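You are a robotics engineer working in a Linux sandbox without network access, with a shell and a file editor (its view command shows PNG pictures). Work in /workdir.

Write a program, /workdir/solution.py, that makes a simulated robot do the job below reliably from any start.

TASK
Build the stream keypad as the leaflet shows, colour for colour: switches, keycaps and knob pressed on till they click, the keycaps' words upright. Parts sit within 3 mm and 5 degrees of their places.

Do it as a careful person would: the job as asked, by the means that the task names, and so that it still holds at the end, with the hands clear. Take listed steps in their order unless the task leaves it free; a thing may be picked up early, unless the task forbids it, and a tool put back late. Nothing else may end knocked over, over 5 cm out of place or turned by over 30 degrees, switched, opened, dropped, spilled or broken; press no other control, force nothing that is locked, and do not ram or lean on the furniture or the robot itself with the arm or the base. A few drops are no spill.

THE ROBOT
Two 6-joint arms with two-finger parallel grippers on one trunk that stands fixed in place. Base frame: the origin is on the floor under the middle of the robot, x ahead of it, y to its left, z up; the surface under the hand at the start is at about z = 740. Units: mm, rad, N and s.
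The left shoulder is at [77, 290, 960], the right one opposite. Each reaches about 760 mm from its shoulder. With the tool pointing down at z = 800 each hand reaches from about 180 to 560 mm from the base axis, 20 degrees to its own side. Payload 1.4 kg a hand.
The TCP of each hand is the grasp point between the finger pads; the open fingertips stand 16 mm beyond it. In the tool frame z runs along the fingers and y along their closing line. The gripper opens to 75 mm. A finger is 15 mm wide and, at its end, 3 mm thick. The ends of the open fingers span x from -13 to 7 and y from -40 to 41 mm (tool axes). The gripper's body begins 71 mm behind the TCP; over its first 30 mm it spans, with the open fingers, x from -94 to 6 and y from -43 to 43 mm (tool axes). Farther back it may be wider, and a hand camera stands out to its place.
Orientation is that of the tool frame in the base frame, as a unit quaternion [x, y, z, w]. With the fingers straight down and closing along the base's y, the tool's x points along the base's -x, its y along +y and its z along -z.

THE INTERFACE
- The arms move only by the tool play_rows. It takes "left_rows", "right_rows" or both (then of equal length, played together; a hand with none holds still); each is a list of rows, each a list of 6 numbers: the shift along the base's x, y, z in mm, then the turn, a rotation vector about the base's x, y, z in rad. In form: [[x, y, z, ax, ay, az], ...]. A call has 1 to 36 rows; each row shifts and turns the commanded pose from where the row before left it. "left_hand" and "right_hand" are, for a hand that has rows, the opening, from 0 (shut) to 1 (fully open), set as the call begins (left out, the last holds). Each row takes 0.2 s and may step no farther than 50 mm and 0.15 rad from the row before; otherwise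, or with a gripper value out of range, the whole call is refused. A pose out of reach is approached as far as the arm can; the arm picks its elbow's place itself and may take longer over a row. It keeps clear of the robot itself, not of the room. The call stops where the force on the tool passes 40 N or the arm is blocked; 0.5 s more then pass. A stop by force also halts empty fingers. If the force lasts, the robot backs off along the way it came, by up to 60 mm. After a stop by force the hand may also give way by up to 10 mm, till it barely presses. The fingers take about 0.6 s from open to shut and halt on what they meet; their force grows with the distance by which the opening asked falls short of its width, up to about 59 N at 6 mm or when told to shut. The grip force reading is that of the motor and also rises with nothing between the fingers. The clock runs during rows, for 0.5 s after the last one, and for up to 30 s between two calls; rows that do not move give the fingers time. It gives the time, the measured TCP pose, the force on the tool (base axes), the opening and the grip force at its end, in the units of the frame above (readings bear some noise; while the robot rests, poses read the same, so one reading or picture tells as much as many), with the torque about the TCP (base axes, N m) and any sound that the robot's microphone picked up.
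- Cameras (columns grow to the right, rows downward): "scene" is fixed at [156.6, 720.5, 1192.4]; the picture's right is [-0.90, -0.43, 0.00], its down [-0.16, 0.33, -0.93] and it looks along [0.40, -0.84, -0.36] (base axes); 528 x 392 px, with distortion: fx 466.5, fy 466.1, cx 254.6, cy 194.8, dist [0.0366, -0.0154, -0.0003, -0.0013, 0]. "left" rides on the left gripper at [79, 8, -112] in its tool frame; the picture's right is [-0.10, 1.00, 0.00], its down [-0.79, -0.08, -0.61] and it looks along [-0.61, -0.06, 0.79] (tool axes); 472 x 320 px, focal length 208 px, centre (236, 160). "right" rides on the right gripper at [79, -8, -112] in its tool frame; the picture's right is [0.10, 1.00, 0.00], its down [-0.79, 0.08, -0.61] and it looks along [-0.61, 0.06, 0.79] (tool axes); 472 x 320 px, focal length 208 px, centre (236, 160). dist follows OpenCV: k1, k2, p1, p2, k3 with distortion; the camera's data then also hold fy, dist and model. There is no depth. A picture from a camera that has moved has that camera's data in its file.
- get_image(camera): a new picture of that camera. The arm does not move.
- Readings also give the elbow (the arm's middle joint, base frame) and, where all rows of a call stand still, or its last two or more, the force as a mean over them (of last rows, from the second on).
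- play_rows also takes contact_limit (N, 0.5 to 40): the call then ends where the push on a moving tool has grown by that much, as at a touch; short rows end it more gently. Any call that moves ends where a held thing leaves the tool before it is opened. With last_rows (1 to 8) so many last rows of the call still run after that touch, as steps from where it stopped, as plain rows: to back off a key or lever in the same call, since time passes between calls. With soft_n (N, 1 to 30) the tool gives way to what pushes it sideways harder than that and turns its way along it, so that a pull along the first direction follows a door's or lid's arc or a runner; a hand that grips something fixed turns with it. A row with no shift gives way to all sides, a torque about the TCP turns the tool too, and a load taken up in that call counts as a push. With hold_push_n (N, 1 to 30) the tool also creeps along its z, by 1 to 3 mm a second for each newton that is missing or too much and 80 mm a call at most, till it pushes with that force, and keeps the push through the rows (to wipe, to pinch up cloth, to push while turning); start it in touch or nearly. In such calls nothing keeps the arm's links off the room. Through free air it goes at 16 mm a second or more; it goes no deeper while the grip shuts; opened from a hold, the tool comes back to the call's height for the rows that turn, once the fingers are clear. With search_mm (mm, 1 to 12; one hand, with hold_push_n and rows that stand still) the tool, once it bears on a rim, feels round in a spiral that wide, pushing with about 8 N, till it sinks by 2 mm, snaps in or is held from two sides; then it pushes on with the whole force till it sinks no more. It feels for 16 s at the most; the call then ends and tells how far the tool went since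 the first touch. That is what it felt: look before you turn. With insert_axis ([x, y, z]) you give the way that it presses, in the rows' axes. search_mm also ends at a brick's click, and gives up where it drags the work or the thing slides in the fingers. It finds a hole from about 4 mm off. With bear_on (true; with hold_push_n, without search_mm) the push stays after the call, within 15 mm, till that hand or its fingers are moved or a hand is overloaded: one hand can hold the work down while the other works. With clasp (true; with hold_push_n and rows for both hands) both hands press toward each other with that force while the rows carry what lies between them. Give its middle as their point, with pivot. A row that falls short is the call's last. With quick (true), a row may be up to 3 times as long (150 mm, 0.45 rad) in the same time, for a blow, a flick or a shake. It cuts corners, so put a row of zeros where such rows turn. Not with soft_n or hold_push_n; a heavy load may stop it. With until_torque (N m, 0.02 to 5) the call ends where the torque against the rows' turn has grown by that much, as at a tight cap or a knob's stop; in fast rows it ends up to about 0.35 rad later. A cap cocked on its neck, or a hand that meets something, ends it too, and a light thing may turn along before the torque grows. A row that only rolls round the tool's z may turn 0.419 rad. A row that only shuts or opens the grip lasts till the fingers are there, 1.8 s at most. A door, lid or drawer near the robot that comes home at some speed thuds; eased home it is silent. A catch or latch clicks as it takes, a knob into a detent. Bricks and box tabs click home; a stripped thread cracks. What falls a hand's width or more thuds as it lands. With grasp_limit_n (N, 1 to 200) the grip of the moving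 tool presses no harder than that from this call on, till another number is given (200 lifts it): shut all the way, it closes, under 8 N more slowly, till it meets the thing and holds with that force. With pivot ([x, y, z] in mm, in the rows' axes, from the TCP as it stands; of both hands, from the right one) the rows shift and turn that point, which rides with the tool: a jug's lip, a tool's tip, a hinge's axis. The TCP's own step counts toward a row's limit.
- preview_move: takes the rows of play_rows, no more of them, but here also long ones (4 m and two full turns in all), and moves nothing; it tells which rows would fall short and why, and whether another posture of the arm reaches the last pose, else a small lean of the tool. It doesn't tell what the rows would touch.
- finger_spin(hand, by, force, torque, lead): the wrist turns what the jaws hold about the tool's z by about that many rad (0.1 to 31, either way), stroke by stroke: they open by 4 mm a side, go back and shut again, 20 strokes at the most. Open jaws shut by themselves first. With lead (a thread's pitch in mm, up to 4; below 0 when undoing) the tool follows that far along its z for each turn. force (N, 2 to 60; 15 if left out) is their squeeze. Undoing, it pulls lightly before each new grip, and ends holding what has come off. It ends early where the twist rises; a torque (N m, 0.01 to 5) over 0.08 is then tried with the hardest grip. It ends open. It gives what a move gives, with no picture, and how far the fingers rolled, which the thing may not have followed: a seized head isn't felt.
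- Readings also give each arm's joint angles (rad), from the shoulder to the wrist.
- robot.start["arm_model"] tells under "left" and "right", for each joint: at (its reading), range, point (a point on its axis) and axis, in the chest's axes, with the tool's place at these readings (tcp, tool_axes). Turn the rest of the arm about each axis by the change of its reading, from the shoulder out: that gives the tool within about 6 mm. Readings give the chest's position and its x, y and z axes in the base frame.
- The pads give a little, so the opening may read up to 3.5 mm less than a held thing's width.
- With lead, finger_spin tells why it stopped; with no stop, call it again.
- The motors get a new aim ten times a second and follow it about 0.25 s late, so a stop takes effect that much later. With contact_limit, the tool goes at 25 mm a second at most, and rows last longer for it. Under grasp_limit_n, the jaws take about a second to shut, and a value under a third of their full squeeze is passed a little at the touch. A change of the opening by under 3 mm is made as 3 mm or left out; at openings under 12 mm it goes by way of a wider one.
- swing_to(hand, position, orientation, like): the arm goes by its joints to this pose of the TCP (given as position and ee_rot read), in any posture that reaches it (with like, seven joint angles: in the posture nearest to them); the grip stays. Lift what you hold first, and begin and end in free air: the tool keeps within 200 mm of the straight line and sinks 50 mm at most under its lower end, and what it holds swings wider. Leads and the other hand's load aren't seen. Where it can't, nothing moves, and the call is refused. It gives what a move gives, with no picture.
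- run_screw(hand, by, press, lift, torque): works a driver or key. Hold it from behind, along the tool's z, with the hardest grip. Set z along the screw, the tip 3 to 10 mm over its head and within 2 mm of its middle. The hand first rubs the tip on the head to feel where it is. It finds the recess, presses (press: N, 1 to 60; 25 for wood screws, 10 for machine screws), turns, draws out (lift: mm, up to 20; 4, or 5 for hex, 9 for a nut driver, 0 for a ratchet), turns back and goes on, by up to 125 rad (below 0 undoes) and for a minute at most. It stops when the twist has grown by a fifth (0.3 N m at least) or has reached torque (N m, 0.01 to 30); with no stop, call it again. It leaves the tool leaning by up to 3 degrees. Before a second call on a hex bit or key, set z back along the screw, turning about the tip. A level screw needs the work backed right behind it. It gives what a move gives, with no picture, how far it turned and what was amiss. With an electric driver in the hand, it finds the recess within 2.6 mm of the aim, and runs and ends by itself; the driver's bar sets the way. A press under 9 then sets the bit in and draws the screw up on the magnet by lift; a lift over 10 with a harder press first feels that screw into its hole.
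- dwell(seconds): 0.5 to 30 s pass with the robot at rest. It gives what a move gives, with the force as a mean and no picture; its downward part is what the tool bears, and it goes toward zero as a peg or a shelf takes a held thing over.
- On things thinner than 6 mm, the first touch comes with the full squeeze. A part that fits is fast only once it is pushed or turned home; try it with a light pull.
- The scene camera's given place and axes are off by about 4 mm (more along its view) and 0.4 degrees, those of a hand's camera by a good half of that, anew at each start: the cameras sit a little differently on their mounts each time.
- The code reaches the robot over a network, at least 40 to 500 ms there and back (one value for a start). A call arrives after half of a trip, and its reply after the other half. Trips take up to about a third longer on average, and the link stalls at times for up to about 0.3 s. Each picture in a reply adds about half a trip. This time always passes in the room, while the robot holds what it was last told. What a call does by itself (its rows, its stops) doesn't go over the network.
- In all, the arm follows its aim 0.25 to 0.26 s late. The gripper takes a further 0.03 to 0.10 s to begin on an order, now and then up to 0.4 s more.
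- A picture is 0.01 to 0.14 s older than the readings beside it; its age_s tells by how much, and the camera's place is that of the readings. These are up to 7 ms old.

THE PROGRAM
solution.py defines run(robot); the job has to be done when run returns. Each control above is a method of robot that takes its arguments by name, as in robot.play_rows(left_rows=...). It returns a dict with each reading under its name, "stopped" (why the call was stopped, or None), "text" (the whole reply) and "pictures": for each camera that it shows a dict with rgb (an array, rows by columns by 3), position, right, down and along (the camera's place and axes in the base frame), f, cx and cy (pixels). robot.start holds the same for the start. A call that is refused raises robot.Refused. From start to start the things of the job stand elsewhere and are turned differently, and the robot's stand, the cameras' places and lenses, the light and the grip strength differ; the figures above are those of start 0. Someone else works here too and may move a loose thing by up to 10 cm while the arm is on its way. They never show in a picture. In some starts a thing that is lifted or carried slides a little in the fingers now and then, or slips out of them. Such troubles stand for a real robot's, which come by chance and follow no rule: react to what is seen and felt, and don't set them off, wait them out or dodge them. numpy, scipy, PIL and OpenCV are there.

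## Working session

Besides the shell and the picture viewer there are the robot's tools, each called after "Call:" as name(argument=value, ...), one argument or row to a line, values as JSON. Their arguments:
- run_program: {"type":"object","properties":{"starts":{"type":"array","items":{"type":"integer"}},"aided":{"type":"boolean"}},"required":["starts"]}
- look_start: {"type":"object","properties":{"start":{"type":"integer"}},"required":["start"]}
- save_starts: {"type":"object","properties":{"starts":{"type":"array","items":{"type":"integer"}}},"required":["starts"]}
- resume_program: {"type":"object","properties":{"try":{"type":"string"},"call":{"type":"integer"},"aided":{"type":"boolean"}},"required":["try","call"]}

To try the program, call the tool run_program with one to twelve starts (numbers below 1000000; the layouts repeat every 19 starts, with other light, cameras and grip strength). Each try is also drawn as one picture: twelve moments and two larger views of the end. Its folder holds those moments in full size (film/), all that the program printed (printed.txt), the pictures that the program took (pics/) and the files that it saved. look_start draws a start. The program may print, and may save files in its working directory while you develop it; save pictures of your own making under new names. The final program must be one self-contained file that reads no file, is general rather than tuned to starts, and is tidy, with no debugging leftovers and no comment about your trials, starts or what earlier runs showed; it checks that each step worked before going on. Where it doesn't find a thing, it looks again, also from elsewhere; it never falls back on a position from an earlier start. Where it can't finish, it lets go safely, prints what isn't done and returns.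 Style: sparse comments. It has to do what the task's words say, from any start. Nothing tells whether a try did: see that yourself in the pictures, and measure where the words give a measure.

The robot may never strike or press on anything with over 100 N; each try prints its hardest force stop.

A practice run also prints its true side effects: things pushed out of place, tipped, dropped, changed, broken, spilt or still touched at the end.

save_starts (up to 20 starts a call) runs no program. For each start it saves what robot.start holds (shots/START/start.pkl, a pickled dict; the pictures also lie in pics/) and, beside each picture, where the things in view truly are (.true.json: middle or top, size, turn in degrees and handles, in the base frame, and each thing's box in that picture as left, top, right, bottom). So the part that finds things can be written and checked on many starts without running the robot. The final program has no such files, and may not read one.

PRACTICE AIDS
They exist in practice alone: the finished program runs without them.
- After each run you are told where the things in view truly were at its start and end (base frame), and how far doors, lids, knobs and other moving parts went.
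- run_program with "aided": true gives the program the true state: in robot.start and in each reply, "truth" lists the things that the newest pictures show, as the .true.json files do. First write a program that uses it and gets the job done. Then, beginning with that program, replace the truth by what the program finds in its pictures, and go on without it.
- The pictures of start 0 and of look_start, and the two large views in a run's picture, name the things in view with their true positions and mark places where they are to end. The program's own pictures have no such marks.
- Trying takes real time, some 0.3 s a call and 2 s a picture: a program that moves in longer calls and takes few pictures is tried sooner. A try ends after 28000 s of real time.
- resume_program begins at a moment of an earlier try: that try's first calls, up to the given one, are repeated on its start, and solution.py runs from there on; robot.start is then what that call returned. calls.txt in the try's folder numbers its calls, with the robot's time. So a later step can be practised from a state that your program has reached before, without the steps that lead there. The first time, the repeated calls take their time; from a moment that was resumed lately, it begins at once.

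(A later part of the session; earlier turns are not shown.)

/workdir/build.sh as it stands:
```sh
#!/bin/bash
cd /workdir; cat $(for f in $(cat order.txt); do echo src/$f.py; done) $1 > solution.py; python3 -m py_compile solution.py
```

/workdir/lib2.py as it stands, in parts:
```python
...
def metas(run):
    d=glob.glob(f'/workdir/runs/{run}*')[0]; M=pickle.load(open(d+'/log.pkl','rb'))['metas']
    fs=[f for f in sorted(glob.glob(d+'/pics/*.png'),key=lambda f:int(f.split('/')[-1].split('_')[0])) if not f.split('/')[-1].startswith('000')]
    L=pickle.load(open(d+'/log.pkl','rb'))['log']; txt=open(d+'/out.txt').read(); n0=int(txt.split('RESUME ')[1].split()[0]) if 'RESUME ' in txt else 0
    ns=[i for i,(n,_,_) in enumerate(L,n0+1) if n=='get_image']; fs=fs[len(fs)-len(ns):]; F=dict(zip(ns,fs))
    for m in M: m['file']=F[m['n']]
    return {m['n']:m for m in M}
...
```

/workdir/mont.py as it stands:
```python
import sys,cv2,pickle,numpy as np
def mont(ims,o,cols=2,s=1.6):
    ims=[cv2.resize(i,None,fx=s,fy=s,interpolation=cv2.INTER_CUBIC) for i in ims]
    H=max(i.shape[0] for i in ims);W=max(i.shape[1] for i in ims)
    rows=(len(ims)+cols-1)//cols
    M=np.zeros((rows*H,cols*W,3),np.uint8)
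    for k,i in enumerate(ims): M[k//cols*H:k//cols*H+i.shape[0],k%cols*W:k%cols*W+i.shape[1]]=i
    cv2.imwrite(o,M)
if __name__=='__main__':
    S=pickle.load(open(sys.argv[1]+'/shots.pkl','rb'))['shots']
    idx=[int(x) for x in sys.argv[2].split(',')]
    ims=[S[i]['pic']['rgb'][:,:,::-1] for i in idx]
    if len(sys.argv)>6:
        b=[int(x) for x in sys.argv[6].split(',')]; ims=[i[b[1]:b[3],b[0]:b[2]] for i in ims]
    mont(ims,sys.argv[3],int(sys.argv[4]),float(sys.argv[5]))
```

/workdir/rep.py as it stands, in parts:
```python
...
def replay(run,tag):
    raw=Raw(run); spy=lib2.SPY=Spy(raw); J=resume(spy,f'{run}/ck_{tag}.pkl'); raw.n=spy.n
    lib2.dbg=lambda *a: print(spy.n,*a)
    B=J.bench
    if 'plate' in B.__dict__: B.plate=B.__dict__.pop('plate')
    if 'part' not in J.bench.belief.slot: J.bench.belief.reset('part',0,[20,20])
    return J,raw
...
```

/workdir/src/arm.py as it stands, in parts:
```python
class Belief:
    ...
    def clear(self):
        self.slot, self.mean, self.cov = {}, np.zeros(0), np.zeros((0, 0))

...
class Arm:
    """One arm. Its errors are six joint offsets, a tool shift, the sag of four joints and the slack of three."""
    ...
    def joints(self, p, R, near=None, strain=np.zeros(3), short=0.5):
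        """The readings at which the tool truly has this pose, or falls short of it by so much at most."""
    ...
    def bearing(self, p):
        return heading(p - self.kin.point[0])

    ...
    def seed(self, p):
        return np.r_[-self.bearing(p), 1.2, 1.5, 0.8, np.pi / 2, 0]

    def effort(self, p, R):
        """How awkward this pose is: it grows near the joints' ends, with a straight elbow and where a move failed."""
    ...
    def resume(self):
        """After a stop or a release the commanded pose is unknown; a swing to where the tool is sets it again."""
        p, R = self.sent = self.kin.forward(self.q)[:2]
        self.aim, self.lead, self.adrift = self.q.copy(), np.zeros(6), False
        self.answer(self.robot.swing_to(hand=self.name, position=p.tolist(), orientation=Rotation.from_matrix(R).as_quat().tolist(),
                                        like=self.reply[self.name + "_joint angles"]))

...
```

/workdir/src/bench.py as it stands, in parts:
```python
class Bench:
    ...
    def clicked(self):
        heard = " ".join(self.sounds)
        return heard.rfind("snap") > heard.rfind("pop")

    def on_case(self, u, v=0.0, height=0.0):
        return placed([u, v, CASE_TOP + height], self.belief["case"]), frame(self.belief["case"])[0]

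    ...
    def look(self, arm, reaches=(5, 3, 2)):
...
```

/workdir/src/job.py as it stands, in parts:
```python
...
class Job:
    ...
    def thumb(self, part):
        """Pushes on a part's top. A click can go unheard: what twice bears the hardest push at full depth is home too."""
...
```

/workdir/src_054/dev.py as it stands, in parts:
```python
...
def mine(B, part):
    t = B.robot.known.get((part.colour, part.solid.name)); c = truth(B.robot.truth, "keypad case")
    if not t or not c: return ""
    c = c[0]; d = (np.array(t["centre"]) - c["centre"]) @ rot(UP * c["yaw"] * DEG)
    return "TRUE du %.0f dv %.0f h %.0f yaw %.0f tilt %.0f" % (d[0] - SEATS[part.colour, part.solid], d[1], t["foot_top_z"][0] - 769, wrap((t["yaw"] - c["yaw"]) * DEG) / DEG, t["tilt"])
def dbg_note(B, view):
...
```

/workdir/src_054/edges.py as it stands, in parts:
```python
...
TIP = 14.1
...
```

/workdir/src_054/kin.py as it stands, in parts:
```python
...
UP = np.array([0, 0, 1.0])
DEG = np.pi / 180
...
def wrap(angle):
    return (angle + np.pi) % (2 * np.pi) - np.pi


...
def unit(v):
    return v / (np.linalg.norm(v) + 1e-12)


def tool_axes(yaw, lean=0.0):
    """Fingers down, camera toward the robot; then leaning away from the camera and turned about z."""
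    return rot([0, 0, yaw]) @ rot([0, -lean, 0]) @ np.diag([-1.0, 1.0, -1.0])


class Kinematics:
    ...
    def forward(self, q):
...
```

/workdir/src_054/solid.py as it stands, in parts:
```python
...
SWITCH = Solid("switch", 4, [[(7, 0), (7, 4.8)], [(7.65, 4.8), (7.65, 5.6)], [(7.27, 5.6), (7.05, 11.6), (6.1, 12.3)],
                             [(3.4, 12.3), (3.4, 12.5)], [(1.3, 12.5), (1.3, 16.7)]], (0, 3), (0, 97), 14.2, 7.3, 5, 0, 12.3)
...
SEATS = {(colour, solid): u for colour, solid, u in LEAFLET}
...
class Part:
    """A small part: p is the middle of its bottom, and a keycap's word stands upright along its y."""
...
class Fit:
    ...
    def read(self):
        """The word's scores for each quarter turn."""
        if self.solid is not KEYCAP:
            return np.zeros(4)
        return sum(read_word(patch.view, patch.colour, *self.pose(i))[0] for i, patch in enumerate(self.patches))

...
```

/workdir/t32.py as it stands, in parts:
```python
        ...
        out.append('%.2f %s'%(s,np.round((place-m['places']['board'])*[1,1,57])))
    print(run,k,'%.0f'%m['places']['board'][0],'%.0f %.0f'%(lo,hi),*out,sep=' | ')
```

```bash
cd /workdir && grep -n "blue" runs/058_start83/out.txt | head -40; awk '/CKPT.*yellowswitch/{f=1} f{print} /CKPT.*blueswitch/{if(f)exit}' runs/058_start83/out.txt | cut -c1-220
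```

```text
13:22   noted blue [551.   9.   0.] 0.86
14:22   noted blue [440.  -3.   0.] 0.68
17:22 case goal [527.5 -44.4  -1.6] from [639.4  34.5  -1.6] [('red', array([512., -54., 749.])), ('blue', array([551.,   9., 749.]))]
40:48   seen blue switch right [548.5   5.  749. ] areas [223.] gains [583.] margin 85  | ERR [-1.  -1.2  0.4] dyaw -0 tilt 0/0
41:50   seen blue switch right [548.8   4.5 749. ] areas [222. 224.] gains [584. 610.] margin 86  | ERR [-0.7 -1.6  0.4] dyaw 0 tilt 0/0
44:50 plan blue switch cost 3.1 right via rest opening 25.3 hold [ 5.9  0.  22.1] tool z [ 0.4  0.  -0.9] yaw 7
66:65   lost blue [548.7   6.9 749. ]
255:350   seen blue switch left [341.9  19.5 740. ] areas [196.] gains [714.] margin 59  | ERR [-0.3 -3.5  0.4] dyaw 1 tilt 0/0
256:352   seen blue switch left [340.9  17.8 740. ] areas [196. 244.] gains [712. 800.] margin 62  | ERR [-1.3 -5.2  0.4] dyaw 0 tilt 0/0
260:352 plan blue switch cost 1.1 right direct opening 25.3 hold [ 5.9  0.  22.1] tool z [ 0.3  0.3 -0.9] yaw 49
280:366   lost blue [344.5  21.9 740. ]
313:437 MOUNTED blue switch [] TRUE du 0 dv 0 h 1 yaw 0 tilt 0
314:437 CKPT blueswitch 437 cpu 117
664:839   seen blue keycap right [438.3  -7.  740. ] areas [313.] gains [971.] margin 171 [1.6 0.  0.7 0. ] | ERR [ 0.7 -1.3  0.5] dyaw 0 tilt 0/0
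665:841   seen blue keycap right [438.   -6.6 740. ] areas [312. 353.] gains [ 968. 1082.] margin 195 [3.8 0.  1.5 0. ] | ERR [ 0.3 -1.3  0.5] dyaw 0 tilt 0/0
666:841 plan blue keycap cost 3.1 right via rest opening 27.5 hold [ 2.7  0.  18.4] tool z [ 0.2 -0.2 -1. ] yaw -39
684:853   lost blue [439.3  -6.8 740. ]
687:864   seen blue keycap right [363.1 -39.8 740. ] areas [333.] gains [1004.] margin 190 [1.8 0.  0.7 0. ] | ERR [ 1.3 -2.1  0.5] dyaw 1 tilt 0/0
688:866   seen blue keycap right [363.3 -39.9 740. ] areas [329. 358.] gains [ 979. 1112.] margin 199 [3.7 0.  1.4 0. ] | ERR [ 1.6 -2.3  0.5] dyaw 1 tilt 0/0
689:866 plan blue keycap cost 0.7 right direct opening 27.5 hold [ 2.7 -0.  18.4] tool z [ 0.2  0.2 -1. ] yaw 40
706:877   lost blue [363.7 -39.4 740. ]
718:899 MOUNTED blue keycap ['snap'] TRUE du 0 dv -0 h 12 yaw -1 tilt 0
719:899 CKPT bluekeycap 899 cpu 228
348 CKPT yellowswitch 348 cpu 109
350   seen blue switch left [341.9  19.5 740. ] areas [196.] gains [714.] margin 59  | ERR [-0.3 -3.5  0.4] dyaw 1 tilt 0/0
352   seen blue switch left [340.9  17.8 740. ] areas [196. 244.] gains [712. 800.] margin 62  | ERR [-1.3 -5.2  0.4] dyaw 0 tilt 0/0
352   noted red [ 539. -261.    0.] 0.55
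352   lost orange [380. -12. 740.]
352   lost teal [ 422. -108.  740.]
352 plan blue switch cost 1.1 right direct opening 25.3 hold [ 5.9  0.  22.1] tool z [ 0.3  0.3 -0.9] yaw 49
355   track [2.1 3.1 0. ] -0.7 area 162 gain 682  [(151, 96), (123, 115)] | ERR [ 0.9 -2.6  0.4] dyaw -0 tilt 0/0
355     sighted [-0.9 -0.8 -0. ]
357   track [0.5 0.8 0. ] -0.5 area 160 gain 603  [(121, 79), (107, 78)] | ERR [ 0.6 -2.7  0.3] dyaw -1 tilt 0/0
357     sighted [-0.3 -0.5  0. ]
357   hover 24 [3.  2.7 3.8] [-0.6  0.   2.2]
359   track [0.5 0.4 0. ] -0.7 area 143 gain 624  [(93, 64), (95, 65)] | ERR [ 0.8 -2.9  0.4] dyaw -1 tilt 0/0
359     sighted [-0.3 -0.3 -0. ]
359   hover 18 [ 1.5 -0.2  0.3] [-0.4 -0.3  1.3]
361   track [0.2 0.2 0. ] 1.5 area 156 gain 630  [(98, 70), (99, 66)] | ERR [ 0.7 -3.   0.3] dyaw 0 tilt 0/0
361     sighted [-0.2 -0.2  0. ]
361   hover 18 [0.6 1.5 1.3] [-0.4  0.2  2.5]
363   track [0.  0.3 0. ] -1.1 area 145 gain 616  [(85, 62), (96, 59)] | ERR [ 0.6 -3.   0.4] dyaw -1 tilt 0/0
363     sighted [-0.  -0.2 -0. ]
363   hover 18 [-0.8 -0.5 -0.6] [-0.8 -0.2  1.8]
364   at part [0.6 0.9 0.3] [-0.1  0.2  0.9]
365   gripped 13.3 [-0.7  0.4  3. ]
366   track [2.5 2.1 0. ] 0.1 area 70 gain 594  [(23, 21), (105, 56)] | ERR [ 1.1 -2.   0.3] dyaw 1 tilt 0/2
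366     sighted [-0.4 -0.7  0. ]
366   hold [ 7.7  0.3 22.5] planned [ 5.9  0.  22.1] turn [-0.   1.1  0. ] {'board': (23, 21), 'case': (105, 56)}
366   lost blue [344.5  21.9 740. ]
371   hover 12 [-4.3 -2.7 -5.4] [-3.3 -1.1  1.1]
373   hover 6 [1.7 1.1 1.2] [-1.8 -0.5  0.9]
375   hover 6 [ 1.9 -1.1  2.7] [-0.8 -0.4  0.8]
377   hover 6 [-1.   2.   0.2] [-0.7  0.8  2.4]
379   hover 6 [-1.1 -1.  -2.6] [-2.2 -0.7  1. ]
380   landed [-0.5  1.9  4.1] [0.  0.8 2.4]
382   touch [0. 0.] [-0.4  2.3  4. ] [ 1.   1.8 11.2] 13.3 {'board': (314, 265), 'case': (169, 141)} TRUE du 0 dv 3 h 5 yaw 0 tilt 1 []
385   landed [-1.1 -1.   5.3] [-1.6 -0.3  2.9]
387   touch [ 0.  -0.2] [-1.2 -1.3  4.1] [-3.1 -1.4  9.7] 13.3 {'board': (316, 280), 'case': (170, 136)} TRUE du -0 dv -1 h 5 yaw 0 tilt 1 []
390   landed [ 1.8 -1.7  4.8] [-3.6 -3.2  3.9]
392   touch [0.2 0. ] [ 2.  -2.3  4. ] [-6.1 -3.6  8.6] 13.3 {'board': (319, 286), 'case': (169, 136)} TRUE du 2 dv -2 h 5 yaw 0 tilt 1 []
395   landed [-1.2  1.2  5.9] [0.2 0.1 1.8]
397   touch [0.2 0. ] [-0.2  0.1  0.3] [-3.2 -1.1  8.4] 13.3 {'board': (311, 273), 'case': (167, 133)} TRUE du 0 dv 0 h 1 yaw 0 tilt 1 []
398   press 7 [-2.2 -1.9  7.8] 13.3 []
399   press 13 [ 0.1  0.3 13. ] 13.3 []
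400   press 19 [-2.5 -1.5 18.6] 13.0 []
401   pressed [-1.7  0.3  1.7] TRUE du 0 dv 1 h 1 yaw -1 tilt 1
408   hover 12 [-1.6 -0.5 -0.6] [-2.  -1.1  0.8]
410   hover 7 [ 0.3 -0.7  0.3] [-3.1 -1.5  1. ]
412   press 8 [ 2.   1.9 12.1] 6.5 []
413   press 14 [ 0.6  1.  17.6] 6.5 []
414   press 20 [-1.1  1.2 22.6] 6.5 []
416   thumbed 25.8 0.1 False
422   hover 12 [ 0.3 -2.  -0.1] [-1.2 -0.2  1.2]
424   hover 7 [-0.7  0.9  1.2] [0.  0.3 2.4]
426   hover 7 [1.2 0.1 0.2] [-0.1 -1.2  1.2]
428   hover 7 [-2.9 -1.2 -2.2] [-1.6 -0.8  1.6]
430   hover 7 [-0.1  0.9 -1.9] [-3.  0.  1.]
432   press 8 [-1.9 -0.3 11.3] 6.5 []
433   press 14 [ 0.9  0.9 17.3] 6.5 []
434   press 20 [-3.6 -0.7 21.1] 6.5 []
436   thumbed 24.2 0.2 False
437 MOUNTED blue switch [] TRUE du 0 dv 0 h 1 yaw 0 tilt 0
437 CKPT blueswitch 437 cpu 117
```

```bash
cd /workdir && grep -E "press |thumbed|MOUNTED|NO CLICK" runs/058_start83/out.txt | cut -c1-150; sed -n 1,80p src/solid.py | cut -c1-200
```

```text
215   press 7 [ 4.4 -1.9  5.8] 14.0 []
216   press 13 [ 2.4 -0.6 11.1] 14.0 []
217   press 19 [-4.2  3.  14. ] 14.0 []
233   press 8 [-0.6  0.3 13.7] 6.5 []
234   press 14 [-4.8  3.  18.8] 6.1 ['snap']
235   thumbed 18.8 5.3 False
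236 MOUNTED red switch ['snap'] TRUE du 0 dv 1 h 0 yaw -90 tilt 0
327   press 7 [ 3.  -1.6  6. ] 13.0 []
328   press 13 [-0.5  1.1 10.9] 13.0 []
329   press 19 [-1.2  1.2 16.5] 13.0 []
345   press 8 [-0.  -0.4 14.8] 6.1 []
346   press 14 [-2.8  1.3 18.9] 6.1 ['snap']
347   thumbed 18.9 4.2 False
348 MOUNTED yellow switch ['snap'] TRUE du 0 dv 1 h 0 yaw 0 tilt 0
398   press 7 [-2.2 -1.9  7.8] 13.3 []
399   press 13 [ 0.1  0.3 13. ] 13.3 []
400   press 19 [-2.5 -1.5 18.6] 13.0 []
412   press 8 [ 2.   1.9 12.1] 6.5 []
413   press 14 [ 0.6  1.  17.6] 6.5 []
414   press 20 [-1.1  1.2 22.6] 6.5 []
416   thumbed 25.8 0.1 False
432   press 8 [-1.9 -0.3 11.3] 6.5 []
433   press 14 [ 0.9  0.9 17.3] 6.5 []
434   press 20 [-3.6 -0.7 21.1] 6.5 []
436   thumbed 24.2 0.2 False
437 MOUNTED blue switch [] TRUE du 0 dv 0 h 1 yaw 0 tilt 0
521   press 7 [4.8 2.8 6.8] 14.0 []
522   press 13 [ 3.4  2.3 10.9] 14.0 []
523   press 19 [ 1.9  1.5 16.5] 14.0 []
539   press 8 [-2.6 -1.1  9.6] 6.5 []
540   press 14 [ 1.3  1.4 17. ] 6.5 []
541   press 20 [-1.7  0.  22. ] 6.5 ['snap']
542   thumbed 22.0 -0.1 False
543 MOUNTED green switch ['snap'] TRUE du 0 dv 0 h 0 yaw -180 tilt 0
573   press 7 [-3.6 -2.7  8.2] 13.0 []
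574   press 13 [-0.8 -0.5 13.8] 13.0 []
575   press 19 [-0.5 -0.3 20.9] 13.0 ['snap']
579 MOUNTED purple switch ['snap'] TRUE du 0 dv -0 h 0 yaw -91 tilt 0
638   press 7 [-3.9 -2.   8. ] 13.3 []
639   press 13 [-2.7 -1.1 13.6] 13.3 ['snap']
643 MOUNTED orange switch ['snap'] TRUE du 0 dv -0 h 0 yaw 0 tilt 0
673   press 7 [ 5.9 -2.9  5.1] 16.6 []
674   press 13 [ 2.1 -0.7  8.7] 16.6 []
675   press 19 [-0.9  1.  13.8] 16.6 ['snap']
679 MOUNTED white keycap ['snap'] TRUE du 0 dv 0 h 12 yaw 0 tilt 0
739   press 7 [-5.2  3.5  7.8] 16.6 []
740   press 13 [-0.1  0.3 15.9] 16.6 []
741   press 19 [-2.2  1.5 20.1] 16.6 ['snap']
745 MOUNTED green keycap ['snap'] TRUE du 0 dv 0 h 12 yaw -1 tilt 0
796   press 7 [-4.7 -3.6  8.4] 16.6 []
797   press 13 [ 0.4  0.2 14.3] 16.6 ['snap']
801 MOUNTED orange keycap ['snap'] TRUE du 0 dv 0 h 13 yaw 1 tilt 0
830   press 7 [-4.8 -3.9  7.6] 16.6 []
831   press 13 [-1.  -1.1 13.7] 16.6 []
832   press 19 [-1.7 -1.1 20.2] 16.6 []
833   press 24 [-4.6 -1.3 24.9] 16.6 ['snap']
837 MOUNTED red keycap ['snap'] TRUE du 0 dv 0 h 12 yaw 0 tilt 0
892   press 7 [4.7 1.8 5. ] 16.6 []
893   press 13 [2.1 0.8 9.3] 16.6 []
894   press 19 [ 1.2  0.4 14.1] 16.6 []
895   press 24 [ 1.1  0.1 17.4] 16.6 ['snap']
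899 MOUNTED blue keycap ['snap'] TRUE du 0 dv -0 h 12 yaw -1 tilt 0
955   press 7 [3.9 1.7 5.2] 16.6 []
956   press 13 [3.2 1.5 9.6] 16.6 []
957   press 19 [ 3.5  1.4 15.7] 16.6 []
958   press 24 [ 1.9  1.1 19.7] 16.6 []
959   press 29 [-1.6 -0.8 22.2] 16.6 ['snap']
963 MOUNTED yellow keycap ['snap'] TRUE du 0 dv -0 h 12 yaw -1 tilt 0
1009 MOUNTED teal knob ['snap'] TRUE du 0 dv -0 h 2 yaw -1 tilt 0


class Solid:
    """A stack of convex pieces about z, each given as rings of half width and height, with a socket underneath if
    none is grey. The fingers take it down to low above its bottom. Over the case, its bottom meets its seat's rim
    at entry and clicks home at seat, and it then stands up to top."""

    def __init__(self, name, sides, pieces, grey, rests, width, low, entry, seat, top):
        self.name, self.sides, self.width, self.low = name, sides, width, low
        self.entry, self.seat, self.top = entry, seat, top
        turns = (np.arange(sides) + 0.5) * 2 * np.pi / sides
        corner = np.c_[np.cos(turns), np.sin(turns)] / (np.cos(np.pi / 4) if sides == 4 else 1)
        points, self.faces, self.span, self.grey, i = [], [], [], [], np.arange(sides)
        for number, rings in enumerate(pieces):
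            first, n = len(points), len(self.faces)
            points += [(*(c * half), z) for half, z in rings for c in corner]
            self.faces += [first + i[::-1], first + sides * (len(rings) - 1) + i]
            for ring in range(first, first + sides * (len(rings) - 1), sides):
                self.faces += [ring + np.array([k, (k + 1) % sides, (k + 1) % sides + sides, k + sides]) for k in i]
            self.span += [(rings[0][1] + rings[-1][1]) / 2] * (len(self.faces) - n)
            self.grey += [number in grey] * (len(self.faces) - n)
        self.socket = None if grey else len(self.faces)
        self.word = len(self.faces) + 1 if name == "keycap" else None
        self.faces += [len(points) + i[::-1]] * (not grey) + self.faces[1:2] * (name == "keycap")
        points += [(*(c * 2.6), 0) for c in corner if not grey]
        for column in (self.span, self.grey):
            column += column[:1] * (len(self.faces) - len(column))
        self.points, self.span, self.grey = np.array(points), np.array(self.span), np.array(self.grey)
        self.rests = np.array(rests) * DEG
        a, b, c = (self.points[[f[k] for f in self.faces]] for k in range(3))
        self.normals = np.cross(b - a, c - b)
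        self.normals /= np.linalg.norm(self.normals, axis=1, keepdims=True) + 1e-9
        self.levels = (self.normals * a).sum(1)
        self.half, self.height = max(half for rings in pieces for half, _ in rings), self.points[:, 2].max()
        self.middle = UP * self.height / 2

    def showing(self, eye):
        """The faces that look toward eye, from the back to the front."""
        order = np.argsort(-np.abs(self.span - eye[2]), kind="stable")
        return order[(self.normals @ eye > self.levels)[order]]


SWITCH = Solid("switch", 4, [[(7, 0), (7, 4.8)], [(7.65, 4.8), (7.65, 5.6)], [(7.27, 5.6), (7.05, 11.6), (6.1, 12.3)],
                             [(3.4, 12.3), (3.4, 12.5)], [(1.3, 12.5), (1.3, 16.7)]], (0, 3), (0, 97), 14.2, 7.3, 5, 0, 12.3)
KEYCAP = Solid("keycap", 4, [[(8.75, 0), (7.45, 11)]], (), (0, 97, 180), 16.8, 3.2, 16.5, 12, 23)
KNOB = Solid("knob", 16, [[(11.3, 0), (11.3, 15.6), (10.4, 16.7)]], (), (0, 90, 180), 21.2, 6, 14, 2, 18.7)
LEAFLET = ([(c, SWITCH, u) for c, u in zip(("red", "yellow", "blue", "green", "purple", "orange"), SOCKETS)]
           + [(c, KEYCAP, u) for c, u in zip(("white", "green", "orange", "red", "blue", "yellow"), SOCKETS)]
           + [("teal", KNOB, SHAFT)])
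SEATS = {(colour, solid): u for colour, solid, u in LEAFLET}


HUES = {"red": 1, "orange": 21, "yellow": 45, "green": 135, "teal": 178, "blue": 221, "purple": 272}


def tinted(image, colour):
    """How clearly each pixel has one of the HUES, from 0 to 1."""
    hue, saturation, value = cv2.split(cv2.cvtColor(image, cv2.COLOR_RGB2HSV))
    off = np.abs((hue[..., None] - np.float32(list(HUES.values())) + 180) % 360 - 180)
    own = (off.argmin(-1) == list(HUES).index(colour)) & (off.min(-1) < 28)
    return own * np.clip((value * (saturation - 0.24) - 2) / (0.14 * value + 2), 0, 1)


class Part:
    """A small part: p is the middle of its bottom, and a keycap's word stands upright along its y."""

    def __init__(self, colour, p):
        self.colour, self.p, self.R, self.solid, self.known = colour, np.array(p, float), np.eye(3), KNOB, False
        self.word, self.tries = np.zeros(4), 0

    def __str__(self):
        return "%s %s" % (self.colour, self.solid.name)

    def middle(self):
        return self.p + self.R @ self.solid.middle

    def points(self):
        return self.solid.points @ self.R.T + self.p
```

```bash
cd /workdir && ls *.py | tr '\n' ' '; cat lg.py; python lg.py 058_start83 410 417 | cut -c1-600; grep -l "hold_push" *.py src*/*.py | head
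```

```text
data.py e1.py e2.py ed.py fake.py final.py lay.py lg.py lib.py lib2.py m1.py m2.py m3.py mont.py ov.py pics.py rep.py replay.py solution.py solution_051.py t10.py t11.py t12.py t13.py t14.py t15.py t16.py t17.py t18.py t19.py t20.py t21.py t22.py t23.py t24.py t25.py t26.py t27.py t28.py t29.py t3.py t30.py t31.py t32.py t4.py t5.py t6.py t7.py t8.py t9.py x1.py x2.py x3.py import pickle,sys,glob,numpy as np
np.set_printoptions(precision=1,suppress=True,linewidth=200)
L=pickle.load(open(glob.glob(f'runs/{sys.argv[1]}*/log.pkl')[0],'rb'))['log']
n0=int(open(glob.glob(f'runs/{sys.argv[1]}*/out.txt')[0]).read().split('RESUME ')[1].split()[0]) if 'RESUME ' in open(glob.glob(f'runs/{sys.argv[1]}*/out.txt')[0]).read() else 0
a,b=int(sys.argv[2]),int(sys.argv[3])
for i,(n,kw,r) in enumerate(L,n0+1):
    if not a<=i<=b: continue
    if n=='get_image': print(i,'img',r.get('heard','')); continue
    for h in ('left','right'):
        if h+'_rows' in kw or kw.get('hand')==h:
            rows=np.array(kw.get(h+"_rows",np.zeros((1,6)))); kw={k:v for k,v in kw.items() if not isinstance(v,(list,str)) or "rows" in k}
            print(i,h[0],len(rows),rows.sum(0)*[1,1,1,57,57,57],{k:round(v,2) for k,v in kw.items() if 'rows' not in k} or '','->',r[h+'_position'],'F',r[h+'_force'],'w',r[h+'_gripper_width'],'q',r[h+'_joint angles'],r['stopped'] or '',r.get('heard',''))
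410 img 
411 r 14 [-0.2  0.6 -6.9  0.  -0.1  0. ]  -> [534.7, 3.7, 802.5] F [-0.4, 0.5, 1.9] w 6.5 q [0.59, 1.126, 0.0, 0.817, 0.82, 1.78, 0.578]  
412 r 6 [-26.1 -15.7 -38.5  -3.7   6.4   0.2]  -> [533.4, 3.5, 797.6] F [2.1, 1.7, 12.2] w 6.5 q [0.59, 1.127, 0.0, 0.833, 0.806, 1.78, 0.574]  
413 r 6 [-20.9 -12.5 -26.   -2.7   4.7   0.1]  -> [533.3, 3.2, 795.3] F [2.1, 2.1, 18.0] w 6.5 q [0.59, 1.129, 0.0, 0.838, 0.799, 1.778, 0.569]  
414 r 6 [-12.1 -12.5 -22.2  -2.3   2.7  -0.3]  -> [531.6, 1.5, 792.0] F [-1.1, 1.6, 22.5] w 6.5 q [0.59, 1.131, 0.0, 0.845, 0.799, 1.78, 0.567]  
415 r 6 [ 10.1  -6.  -11.2  -0.4  -2.1  -0.9]  -> [532.4, 0.7, 791.2] F [-2.3, 1.6, 25.2] w 6.5 q [0.588, 1.134, 0.0, 0.843, 0.798, 1.784, 0.569]  
416 r 6 [ 42.9  43.1  88.    8.  -10.4   1.1]  -> [534.6, 3.7, 798.9] F [-1.4, -0.1, 8.4] w 6.5 q [0.588, 1.122, 0.0, 0.838, 0.798, 1.78, 0.569]  
417 r 9 [17.1  6.8 74.4  2.6 -5.2 -1. ]  -> [535.5, 2.9, 825.2] F [0.1, -0.3, -2.4] w 6.5 q [0.588, 1.098, 0.0, 0.782, 0.874, 1.782, 0.571]  
```

```bash
cd /workdir && cat > t33.py <<'E'
import glob,re,sys
# per start: intervals of click force for each switch
for d in sorted(glob.glob('runs/05[4-8]_start*')):
    try: L=open(d+'/out.txt').read().split('\n')
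    except: continue
    out=[];last=0;hi=None;mode=''
    for l in L:
        m=re.search(r'press (\d+) \[ *(\S+) +(\S+) +(\S+) *\] (\S+) (.*)',l)
        if m:
            f=float(m[4].rstrip(']')); 
            if 'snap' in m[6]:
                if hi is None: hi=f; mode='T' if float(m[5])<8 else 'h'
            else: last=max(last,f)
        m=re.search(r'thumbed (\S+) (\S+)',l)
        if m and hi is None: last=max(last,0); pend=float(m[1])
        if 'MOUNTED' in l:
            if 'switch' in l: out.append('%2.0f-%s%s'%(last,'%2.0f'%hi if hi else '??',mode))
            last=0;hi=None;mode=''
    if len(out)>3: print(d[5:].ljust(12),'  '.join(o.ljust(6) for o in out))
E
python t33.py; cat rep.py | head -40; cat lib2.py | head -30
```

```text
054_start55   0-??    0-??    0-??    0-??    0-?? 
054_start58   0-??    0-??    0-??    0-??    0-??    0-?? 
054_start60   0-??    0-??    0-??    0-??    0-??    0-?? 
054_start63   0-??    0-??    0-??    0-??    0-??    0-?? 
054_start65   0-??    0-??    0-??    0-??    0-??    0-?? 
054_start66   0-??    0-??    0-??    0-??    0-??    0-?? 
054_start71   0-??    0-??    0-??    0-??    0-??    0-?? 
054_start72   0-??    0-??    0-??    0-??    0-??    0-?? 
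058_start76  15-??    9-15h   9-14h   0-??   18-22T   9-14h
058_start78  20-22T  13-16T  17-23T  13-19h  17-22T  10-14h
058_start80  23-23T  11-15h  11-14h  15-22T  15-20h  16-21T
058_start81  14-20h  13-19h  20-22T  18-21h  14-20h  20-12T
058_start83  14-19T  16-19T  23-??   17-22T  14-21h   8-14h
058_start86  17-23T  12-17h  11-14h  10-15h  10-15h  16-22T
058_start87  14-19h  16-22T  11-14h  15-16T  21-22T  15-16T
058_start88  14-18h  21-21T  22-27T  17-21T  15-17T  14-19h
058_start89   8-14h  17-23T  20-22T  10-15h  16-22T  19-22T
058_start92  22-22T   8-12h   9-15h  15-17T  16-22T  14-20h
058_start93  14-17T  18-17T   9-13h  14-20h  16-20h  16-23T
058_start94  14-21h  15-21h   9-14h  20-23T  10-15h  14-19h
# replay of a recorded run: Replay(run, tag) gives a Job at that checkpoint whose robot repeats the recorded replies
from lib2 import *
import lib2
class End(BaseException): pass
class Raw:
    class Refused(Exception): pass
    def __init__(s,run):
        s.d=glob.glob(f'/workdir/runs/{run}')[0]; s.L=pickle.load(open(s.d+'/log.pkl','rb'))['log']; s.M=metas(run); s.n=0; s.stop=1e9
        s.start=pickle.load(open('/workdir/shots/%d/start.pkl'%(int(run.split('start')[1])%19),'rb'))
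    def __getattr__(s,name):
        if name.startswith('__'): raise AttributeError(name)
        def call(**kw):
            if s.n>=min(len(s.L),s.stop) or s.L[s.n][0]!=name: raise End(s.n+1,name)
            r=dict(s.L[s.n][2]); s.n+=1
            if name=='get_image':
                m=s.M[s.n]; pic=json.load(open(m['file'][:-4]+'.json')); pic['rgb']=cv2.imread(m['file'])[:,:,::-1].copy()
                r['pictures']={kw['camera']:pic}; r['truth']=m['truth']
            return r
        return call
def replay(run,tag):
    raw=Raw(run); spy=lib2.SPY=Spy(raw); J=resume(spy,f'{run}/ck_{tag}.pkl'); raw.n=spy.n
    lib2.dbg=lambda *a: print(spy.n,*a)
    B=J.bench
    if 'plate' in B.__dict__: B.plate=B.__dict__.pop('plate')
    if 'part' not in J.bench.belief.slot: J.bench.belief.reset('part',0,[20,20])
    return J,raw
if __name__=='__main__':
    J,raw=replay(sys.argv[1],sys.argv[2]); raw.stop=int(sys.argv[3]) if sys.argv[3:] else 1e9
    try: J.go_on()
    except End as e: print('end',e)
import os; os.environ["OMP_NUM_THREADS"]=os.environ["OPENBLAS_NUM_THREADS"]="1"
import pickle,sys,glob,json,os,io,time
_cwd=os.getcwd(); os.chdir('/tmp')
for f in open('/workdir/order.txt').read().split(): exec(compile(open(f'/workdir/src/{f}.py').read(),f'/workdir/src/{f}.py','exec'))
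os.chdir(_cwd)
from mont import mont
dbg=print
def revive(v):
    v.image=v.rgb.astype(np.float32); return v
def close(run):
    d=load(glob.glob(f'/workdir/runs/{run}/close.pkl')[0])
    for v in d['views']+[o[3] for o in d['out']]: revive(v)
    return d
def crop(v,p,r=30,gamma=0.75):
    c=np.round(v.pixel(p)).astype(int).clip(0,[471,319]); im=cv2.copyMakeBorder(v.rgb[:,:,::-1],r,r,r,r,0)[c[1]:c[1]+2*r,c[0]:c[0]+2*r]
    return np.clip((im/255.)**gamma*275,0,255).astype(np.uint8)
def show(P,s=5):
    im=P.image
    a=cv2.resize(np.clip((im[:,:,::-1]/255)**.75*275,0,255).astype(np.uint8),None,fx=s,fy=s,interpolation=cv2.INTER_CUBIC)
    px=((P.view.pixel(P.solid.points@P.R.T+P.p)-P.low+.5)*s-.5)
    b=a.copy()
    for k in P.solid.showing((P.view.at-P.p)@P.R):
        q=np.round(px[P.solid.faces[k]]*8).astype(np.int32); mk=np.zeros(a.shape[:2],np.uint8); cv2.fillConvexPoly(mk,q,255,shift=3); b[mk>0]=a[mk>0]
        cv2.polylines(b,[q],True,(255,0,255),1,cv2.LINE_AA,3)
    return b
def tile(ims,out,cols,n=150):
    mont([cv2.resize(i,None,fx=n/max(i.shape),fy=n/max(i.shape),interpolation=cv2.INTER_AREA) for i in ims],out,cols,1)
KIND={'keypad switch':SWITCH,'stream keycap':KEYCAP,'volume knob':KNOB}
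def overlay(B,v,s=2,rows=230):
    im=cv2.resize(v.rgb[:rows,:,::-1],None,fx=s,fy=s,interpolation=cv2.INTER_CUBIC)
```

```bash
cd /workdir && ls runs/058_start83 | head -30; ls runs/058_start83/pics | head -5; cat > t34.py <<'E'
from lib2 import *
M=metas('058_start83')
ims=[]
for n in sorted(M):
    if 396<=n<=440:
        m=M[n]; im=cv2.imread(m['file']); ims.append(cv2.resize(im[70:230,140:340],None,fx=2.5,fy=2.5,interpolation=cv2.INTER_CUBIC)); cv2.putText(ims[-1],str(n),(5,20),0,0.7,(255,255,0),2)
        print(n,[ (t['name'],t['centre'],t['foot_top_z'],t['yaw'],t['tilt']) for t in m['truth'] if 'switch' in t['name'] and t['centre'][2]>765])
mont(ims,'/tmp/a.png',3,1)
E
python t34.py
```

```text
calls.txt
ck_bluekeycap.pkl
ck_blueswitch.pkl
ck_greenkeycap.pkl
ck_greenswitch.pkl
ck_near.pkl
ck_orangekeycap.pkl
ck_orangeswitch.pkl
ck_plate.pkl
ck_purpleswitch.pkl
ck_redkeycap.pkl
ck_redswitch.pkl
ck_start.pkl
ck_tealknob.pkl
ck_whitekeycap.pkl
ck_yellowkeycap.pkl
ck_yellowswitch.pkl
film
film.png
log.pkl
out.txt
pics
printed.txt
solution.py
000_left.json
000_left.png
000_right.json
000_right.png
000_scene.json
397 [('switch plate', [531.0, -9.0, 771.0], [769.0, 774.0], -90.0, 0), ('keypad switch', [532.0, 51.0, 777.0], [769.0, 786.0], 180.0, 0), ('keypad switch', [532.0, 27.0, 777.0], [769.0, 786.0], -90.0, 0), ('keypad switch', [531.0, 3.0, 778.0], [770.0, 787.0], -90.0, 1)]
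406 [('switch plate', [532.0, -9.0, 771.0], [769.0, 774.0], -90.0, 0), ('keypad switch', [532.0, 51.0, 777.0], [769.0, 786.0], 180.0, 0), ('keypad switch', [532.0, 27.0, 777.0], [769.0, 786.0], -90.0, 0), ('keypad switch', [532.0, 3.0, 779.0], [770.0, 787.0], -90.0, 0)]
408 [('switch plate', [532.0, -9.0, 771.0], [769.0, 774.0], -90.0, 0), ('keypad switch', [532.0, 51.0, 777.0], [769.0, 786.0], 180.0, 0), ('keypad switch', [532.0, 27.0, 777.0], [769.0, 786.0], -90.0, 0), ('keypad switch', [532.0, 3.0, 779.0], [770.0, 787.0], -90.0, 0)]
410 [('switch plate', [532.0, -9.0, 771.0], [769.0, 774.0], -90.0, 0), ('keypad switch', [532.0, 51.0, 777.0], [769.0, 786.0], 180.0, 0), ('keypad switch', [532.0, 27.0, 777.0], [769.0, 786.0], -90.0, 0), ('keypad switch', [532.0, 3.0, 779.0], [770.0, 787.0], -90.0, 0)]
420 [('switch plate', [532.0, -9.0, 771.0], [769.0, 774.0], -90.0, 0), ('keypad switch', [532.0, 51.0, 777.0], [769.0, 786.0], 180.0, 0), ('keypad switch', [532.0, 27.0, 777.0], [769.0, 786.0], -90.0, 0), ('keypad switch', [532.0, 3.0, 779.0], [770.0, 787.0], -90.0, 0)]
422 [('switch plate', [532.0, -9.0, 771.0], [769.0, 774.0], -90.0, 0), ('keypad switch', [532.0, 51.0, 777.0], [769.0, 786.0], 180.0, 0), ('keypad switch', [532.0, 27.0, 777.0], [769.0, 786.0], -90.0, 0), ('keypad switch', [532.0, 3.0, 779.0], [770.0, 787.0], -90.0, 0)]
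424 [('switch plate', [532.0, -9.0, 771.0], [769.0, 774.0], -90.0, 0), ('keypad switch', [532.0, 51.0, 777.0], [769.0, 786.0], 180.0, 0), ('keypad switch', [532.0, 27.0, 777.0], [769.0, 786.0], -90.0, 0), ('keypad switch', [532.0, 3.0, 779.0], [770.0, 787.0], -90.0, 0)]
426 [('switch plate', [532.0, -9.0, 771.0], [769.0, 774.0], -90.0, 0), ('keypad switch', [532.0, 51.0, 777.0], [769.0, 786.0], 180.0, 0), ('keypad switch', [532.0, 27.0, 777.0], [769.0, 786.0], -90.0, 0), ('keypad switch', [532.0, 3.0, 779.0], [770.0, 787.0], -90.0, 0)]
428 [('switch plate', [532.0, -9.0, 771.0], [769.0, 774.0], -90.0, 0), ('keypad switch', [532.0, 51.0, 777.0], [769.0, 786.0], 180.0, 0), ('keypad switch', [532.0, 27.0, 777.0], [769.0, 786.0], -90.0, 0), ('keypad switch', [532.0, 3.0, 779.0], [770.0, 787.0], -90.0, 0)]
430 [('switch plate', [532.0, -9.0, 771.0], [769.0, 774.0], -90.0, 0), ('keypad switch', [532.0, 51.0, 777.0], [769.0, 786.0], 180.0, 0), ('keypad switch', [532.0, 27.0, 777.0], [769.0, 786.0], -90.0, 0), ('keypad switch', [532.0, 3.0, 779.0], [770.0, 787.0], -90.0, 0)]
439 [('switch plate', [532.0, -9.0, 771.0], [769.0, 774.0], -90.0, 0), ('keypad switch', [532.0, 51.0, 777.0], [769.0, 786.0], 180.0, 0), ('keypad switch', [532.0, 27.0, 777.0], [769.0, 786.0], -90.0, 0), ('keypad switch', [532.0, 3.0, 779.0], [770.0, 787.0], -90.0, 0)]
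```

View /tmp/a.png

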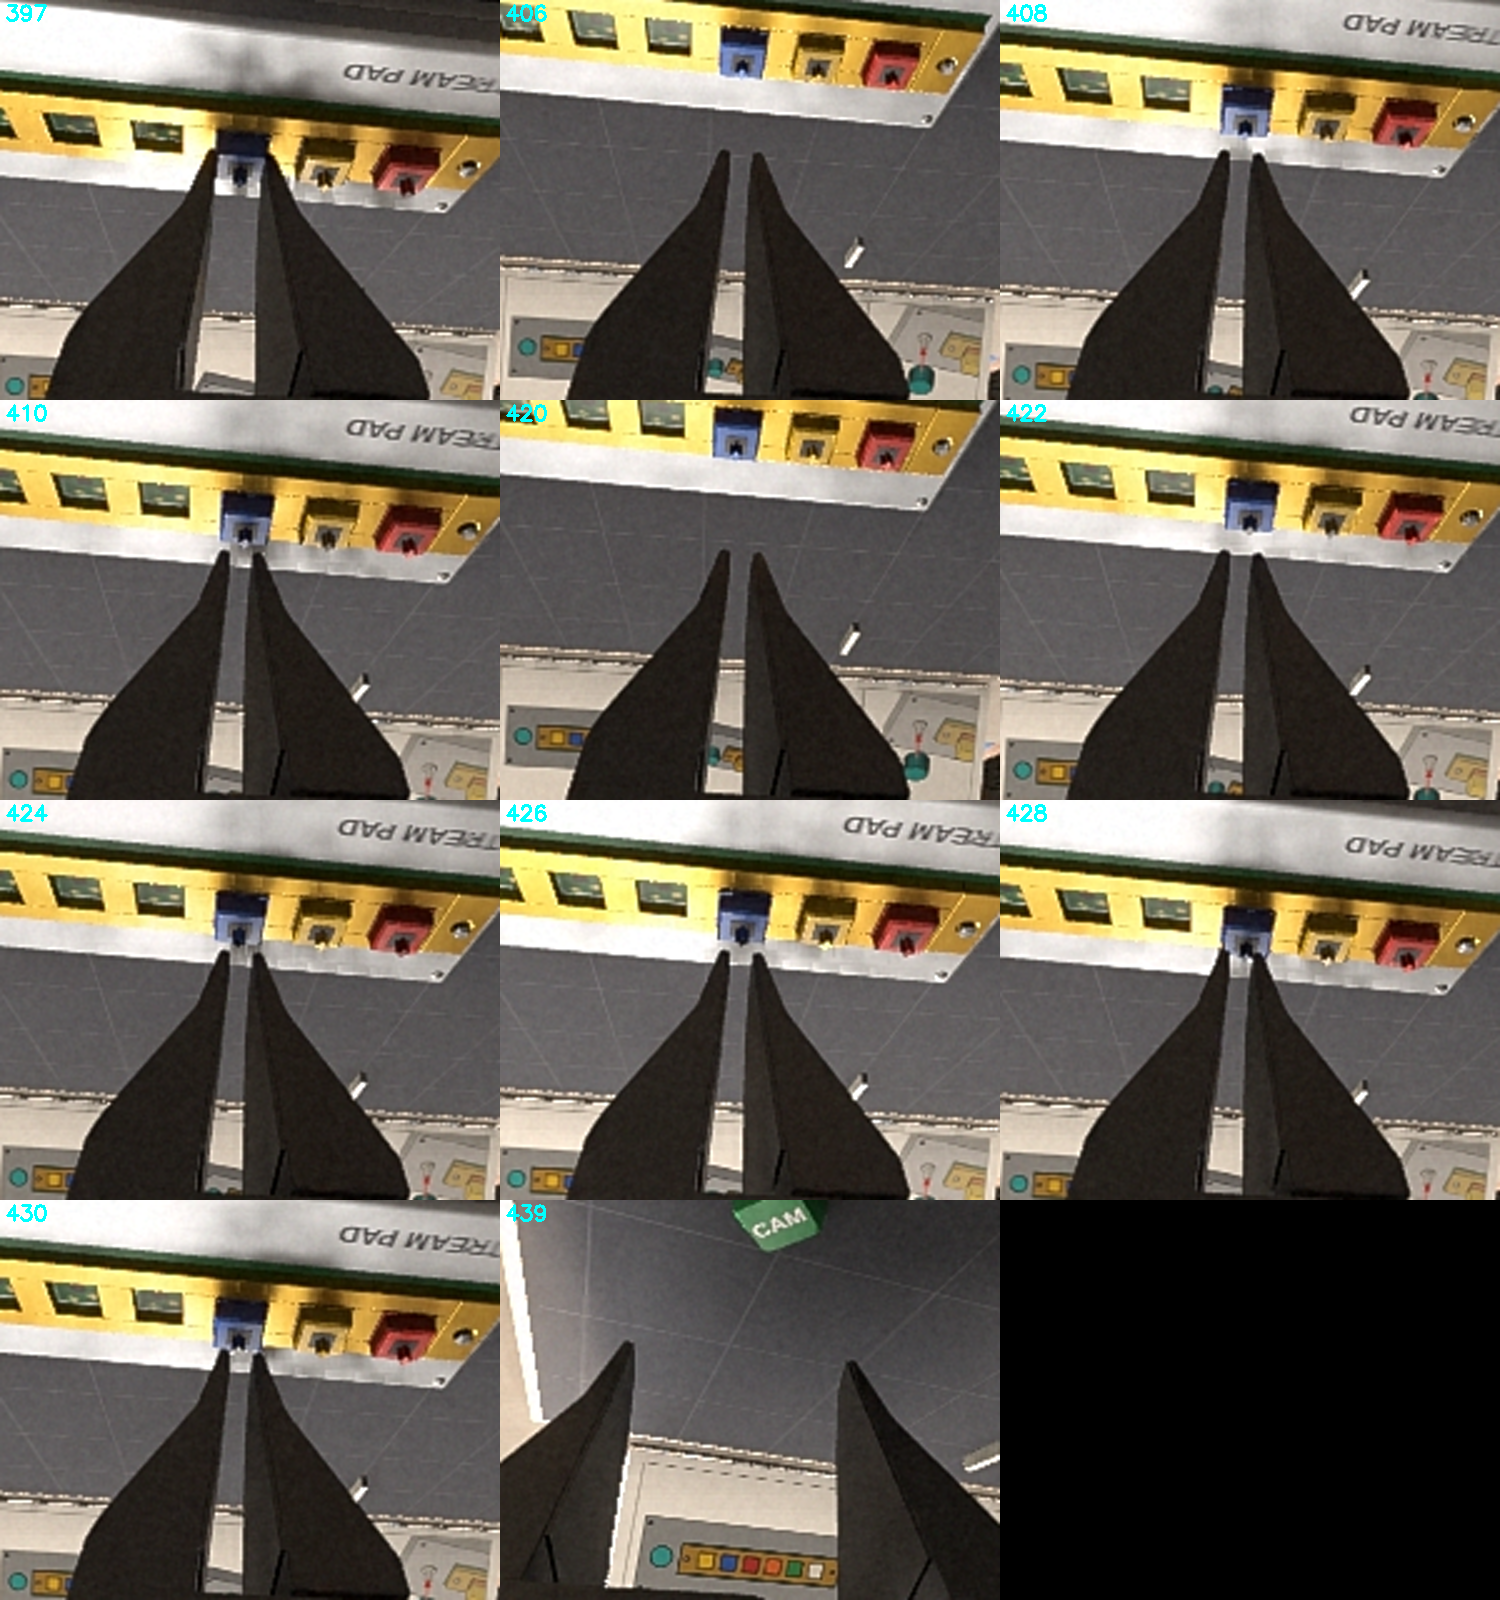

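```bash
cd /workdir && cat > t35.py <<'E'
from rep import *
J,raw=replay('058_start83','blueswitch'); B=J.bench
top=B.on_case(SEATS['blue',SWITCH],0,13.3)[0]; print(top)
def cap(arm,q,slants,lim=130,radial=True):
    here,_,Jc=arm.kin.forward(q); b=arm.bearing(here) if radial else 0
    for part in range(45,0,-1):
        for s in slants:
            aim=q+part*np.array([s*np.cos(b),s*np.sin(b),-1])@Jc[:3]/arm.STIFFNESS
            if np.linalg.norm(arm.kin.forward(aim)[0]-here)<lim: return part,s
for arm,turn,lean in product(B.arms,(0,-np.pi/2,np.pi/2),np.arange(-5,36,5)*DEG):
    R=tool_axes(wrap(2*B.belief['case'][2]+np.pi)/2+turn,lean); p=top-R@[min(30*lean,5.9),0,TIP]
    e=arm.effort(p,R)
    if e<np.inf:
        q=arm.joints(p,R,arm.seed(p))
        print(arm.name,'%.0f %.0f'%(turn/DEG,lean/DEG),'effort %.2f'%e,cap(arm,q,(0,)),cap(arm,q,(0,.07,.14,.2),radial=False),cap(arm,q,(0,.07,.14,.2)),cap(arm,q,(0,.07,.14,.2,.3,.4)),cap(arm,q,(0,.07,.14,.2,.3),137))
E
python t35.py; grep -h "STOP" runs/0[2-5]*/out.txt | grep -i block | head
```

```text
[534.5  -5.9 782.4]
left 0 25 effort 0.04 (23, 0) (27, 0.2) (28, 0.2) (35, 0.4) (33, 0.3)
left 0 30 effort 0.04 (21, 0) (25, 0.2) (26, 0.2) (33, 0.4) (31, 0.3)
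left 0 35 effort 0.05 (19, 0) (23, 0.2) (24, 0.2) (31, 0.4) (29, 0.3)
left -90 30 effort 1.27 (24, 0) (27, 0.2) (29, 0.2) (34, 0.4) (33, 0.3)
left -90 35 effort 0.10 (23, 0) (26, 0.2) (27, 0.2) (33, 0.4) (32, 0.3)
right 0 20 effort 2.00 (23, 0) (27, 0.2) (28, 0.2) (34, 0.4) (33, 0.3)
right 0 25 effort 0.03 (22, 0) (26, 0.2) (27, 0.2) (34, 0.4) (32, 0.3)
right 0 30 effort 0.04 (20, 0) (24, 0.2) (25, 0.2) (32, 0.4) (30, 0.3)
right 0 35 effort 0.05 (18, 0) (22, 0.2) (23, 0.2) (30, 0.4) (27, 0.3)
right 90 25 effort 2.00 (24, 0) (27, 0.2) (28, 0.2) (34, 0.4) (33, 0.3)
right 90 30 effort 0.13 (22, 0) (25, 0.14) (27, 0.2) (33, 0.4) (32, 0.3)
right 90 35 effort 0.08 (21, 0) (24, 0.2) (26, 0.2) (32, 0.4) (30, 0.3)
129 STOP left stopped in row 4 (left hand): the arm was blocked (hand on something outside); the commanded pose is now the measured one [-1.5 -0.5  5.1]
130 STOP left stopped in row 8 (left hand): the arm was blocked (hand on something outside); the commanded pose is now the measured one [-1.4  0.4  6.1]
177 STOP left stopped in row 4 (left hand): the arm was blocked; the commanded pose is now the measured one [-0.9  0.7  5. ]
477 STOP left stopped in row 4 (left hand): the arm was blocked (hand on something outside); the commanded pose is now the measured one [-0.1 -0.1  6.1]
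1150 STOP right stopped in row 6 (right hand): the arm was blocked; the commanded pose is now the measured one [-1.1 -0.9 19.2]
983 STOP right stopped in row 6 (right hand): the arm was blocked; the commanded pose is now the measured one [ 0.7  1.  20.1]
499 STOP right stopped in row 6 (right hand): the arm was blocked; the commanded pose is now the measured one [-0.8 -0.4 20.4]
712 STOP left stopped in row 6 (left hand): the arm was blocked (hand on something outside); the commanded pose is now the measured one [-1.6  0.2 27.6]
732 STOP left stopped in row 6 (left hand): the arm was blocked (hand on something outside); the commanded pose is now the measured one [-0.9 -0.2 27.6]
748 STOP left stopped in row 5 (left hand): the arm was blocked (hand on something outside); the commanded pose is now the measured one [-0.3 -0.2  4.8]
```

```bash
cd /workdir && rm -rf src_058 && cp -r src src_058 && cat > m3.py <<'E'
def bear2(self, force, q, rest):
    here, _, J = self.kin.forward(q)
    out = unit((here - self.kin.point[0]) * [1, 1, 0])
    for part, slant in product(range(force, 0, -1), (0, 0.07, 0.14, 0.2, 0.27, 0.34, 0.4)):
        aim = rest + part * (slant * out - UP) @ J[:3] / self.STIFFNESS
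        if np.linalg.norm(self.kin.forward(aim)[0] - here) < 130:
            dbg("   bear", part, slant)
            return part, aim
    return 0, rest
def main(robot):
    J = resume(robot, "058_start83/ck_blueswitch.pkl"); dbg("RESUME", robot.n)
    Arm.bear = bear2
    part = Part("blue", [0, 0, 0]); part.solid = SWITCH; part.borne = 0
    J.bench.sounds.clear()
    for k in range(3):
        J.thumb(part)
        J.bench.look(J.bench.arms[0] if J.bench.arms[1].parked else J.bench.arms[1])
        dbg(J.bench.sounds, mine(J.bench, part), tr(J.bench, "keypad case"), tr(J.bench, "keypad work board"))
        if J.bench.clicked(): break
E
./build.sh m3.py
```

```text
(no output)
```

Call:
resume_program(
  try="058_start83",
  call=437,
  aided=true,
)

```text
start 83: the program ran to its end; ended at 984 s after 13 calls; force stops 0; side effects: none; picture: runs/059_start83/film.png
truly, at the start (base frame, mm): keypad case middle [633.0, 43.0, 766.0], turned -89.0 degrees; switch plate middle [723.0, 44.0, 759.0], turned -89.0 degrees; keypad switch middle [507.0, -49.0, 757.0], turned 115.0 degrees; stream keycap middle [548.0, 262.0, 754.0], turned -68.0 degrees; keypad switch middle [416.0, 188.0, 748.0], turned -89.0 degrees; stream keycap middle [609.0, -165.0, 754.0], turned 139.0 degrees; keypad switch middle [546.0, 15.0, 757.0], turned -82.0 degrees; stream keycap middle [389.0, -20.0, 745.0], turned 64.0 degrees; keypad switch middle [550.0, -268.0, 747.0], turned -108.0 degrees; stream keycap middle [525.0, -213.0, 754.0], turned 26.0 degrees; keypad switch middle [415.0, 151.0, 748.0], turned -120.0 degrees; stream keycap middle [435.0, 0.0, 745.0], turned 142.0 degrees; keypad switch middle [449.0, 184.0, 747.0], turned -159.0 degrees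; stream keycap middle [585.0, 249.0, 754.0], turned 116.0 degrees; volume knob middle [425.0, -71.0, 748.0], turned -70.0 degrees
truly, at the end (base frame, mm): keypad case middle [532.0, -26.0, 766.0], turned -90.0 degrees; switch plate middle [532.0, -9.0, 771.0], turned -90.0 degrees; keypad switch middle [532.0, 51.0, 777.0], turned 180.0 degrees; stream keycap middle [548.0, 261.0, 754.0], turned -68.0 degrees; keypad switch middle [532.0, 27.0, 777.0], turned -90.0 degrees; stream keycap middle [609.0, -165.0, 754.0], turned 139.0 degrees; keypad switch middle [532.0, 3.0, 777.0], turned -91.0 degrees; stream keycap middle [389.0, -20.0, 745.0], turned 64.0 degrees; keypad switch middle [550.0, -268.0, 747.0], turned -108.0 degrees; stream keycap middle [524.0, -213.0, 754.0], turned 26.0 degrees; keypad switch middle [415.0, 151.0, 748.0], turned -120.0 degrees; stream keycap middle [435.0, 0.0, 745.0], turned 142.0 degrees; keypad switch middle [449.0, 184.0, 747.0], turned -159.0 degrees; stream keycap middle [584.0, 249.0, 754.0], turned 116.0 degrees; volume knob middle [425.0, -71.0, 748.0], turned -70.0 degrees; keypad work board middle [629.0, 43.0, 748.0], turned -89.0 degrees
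```

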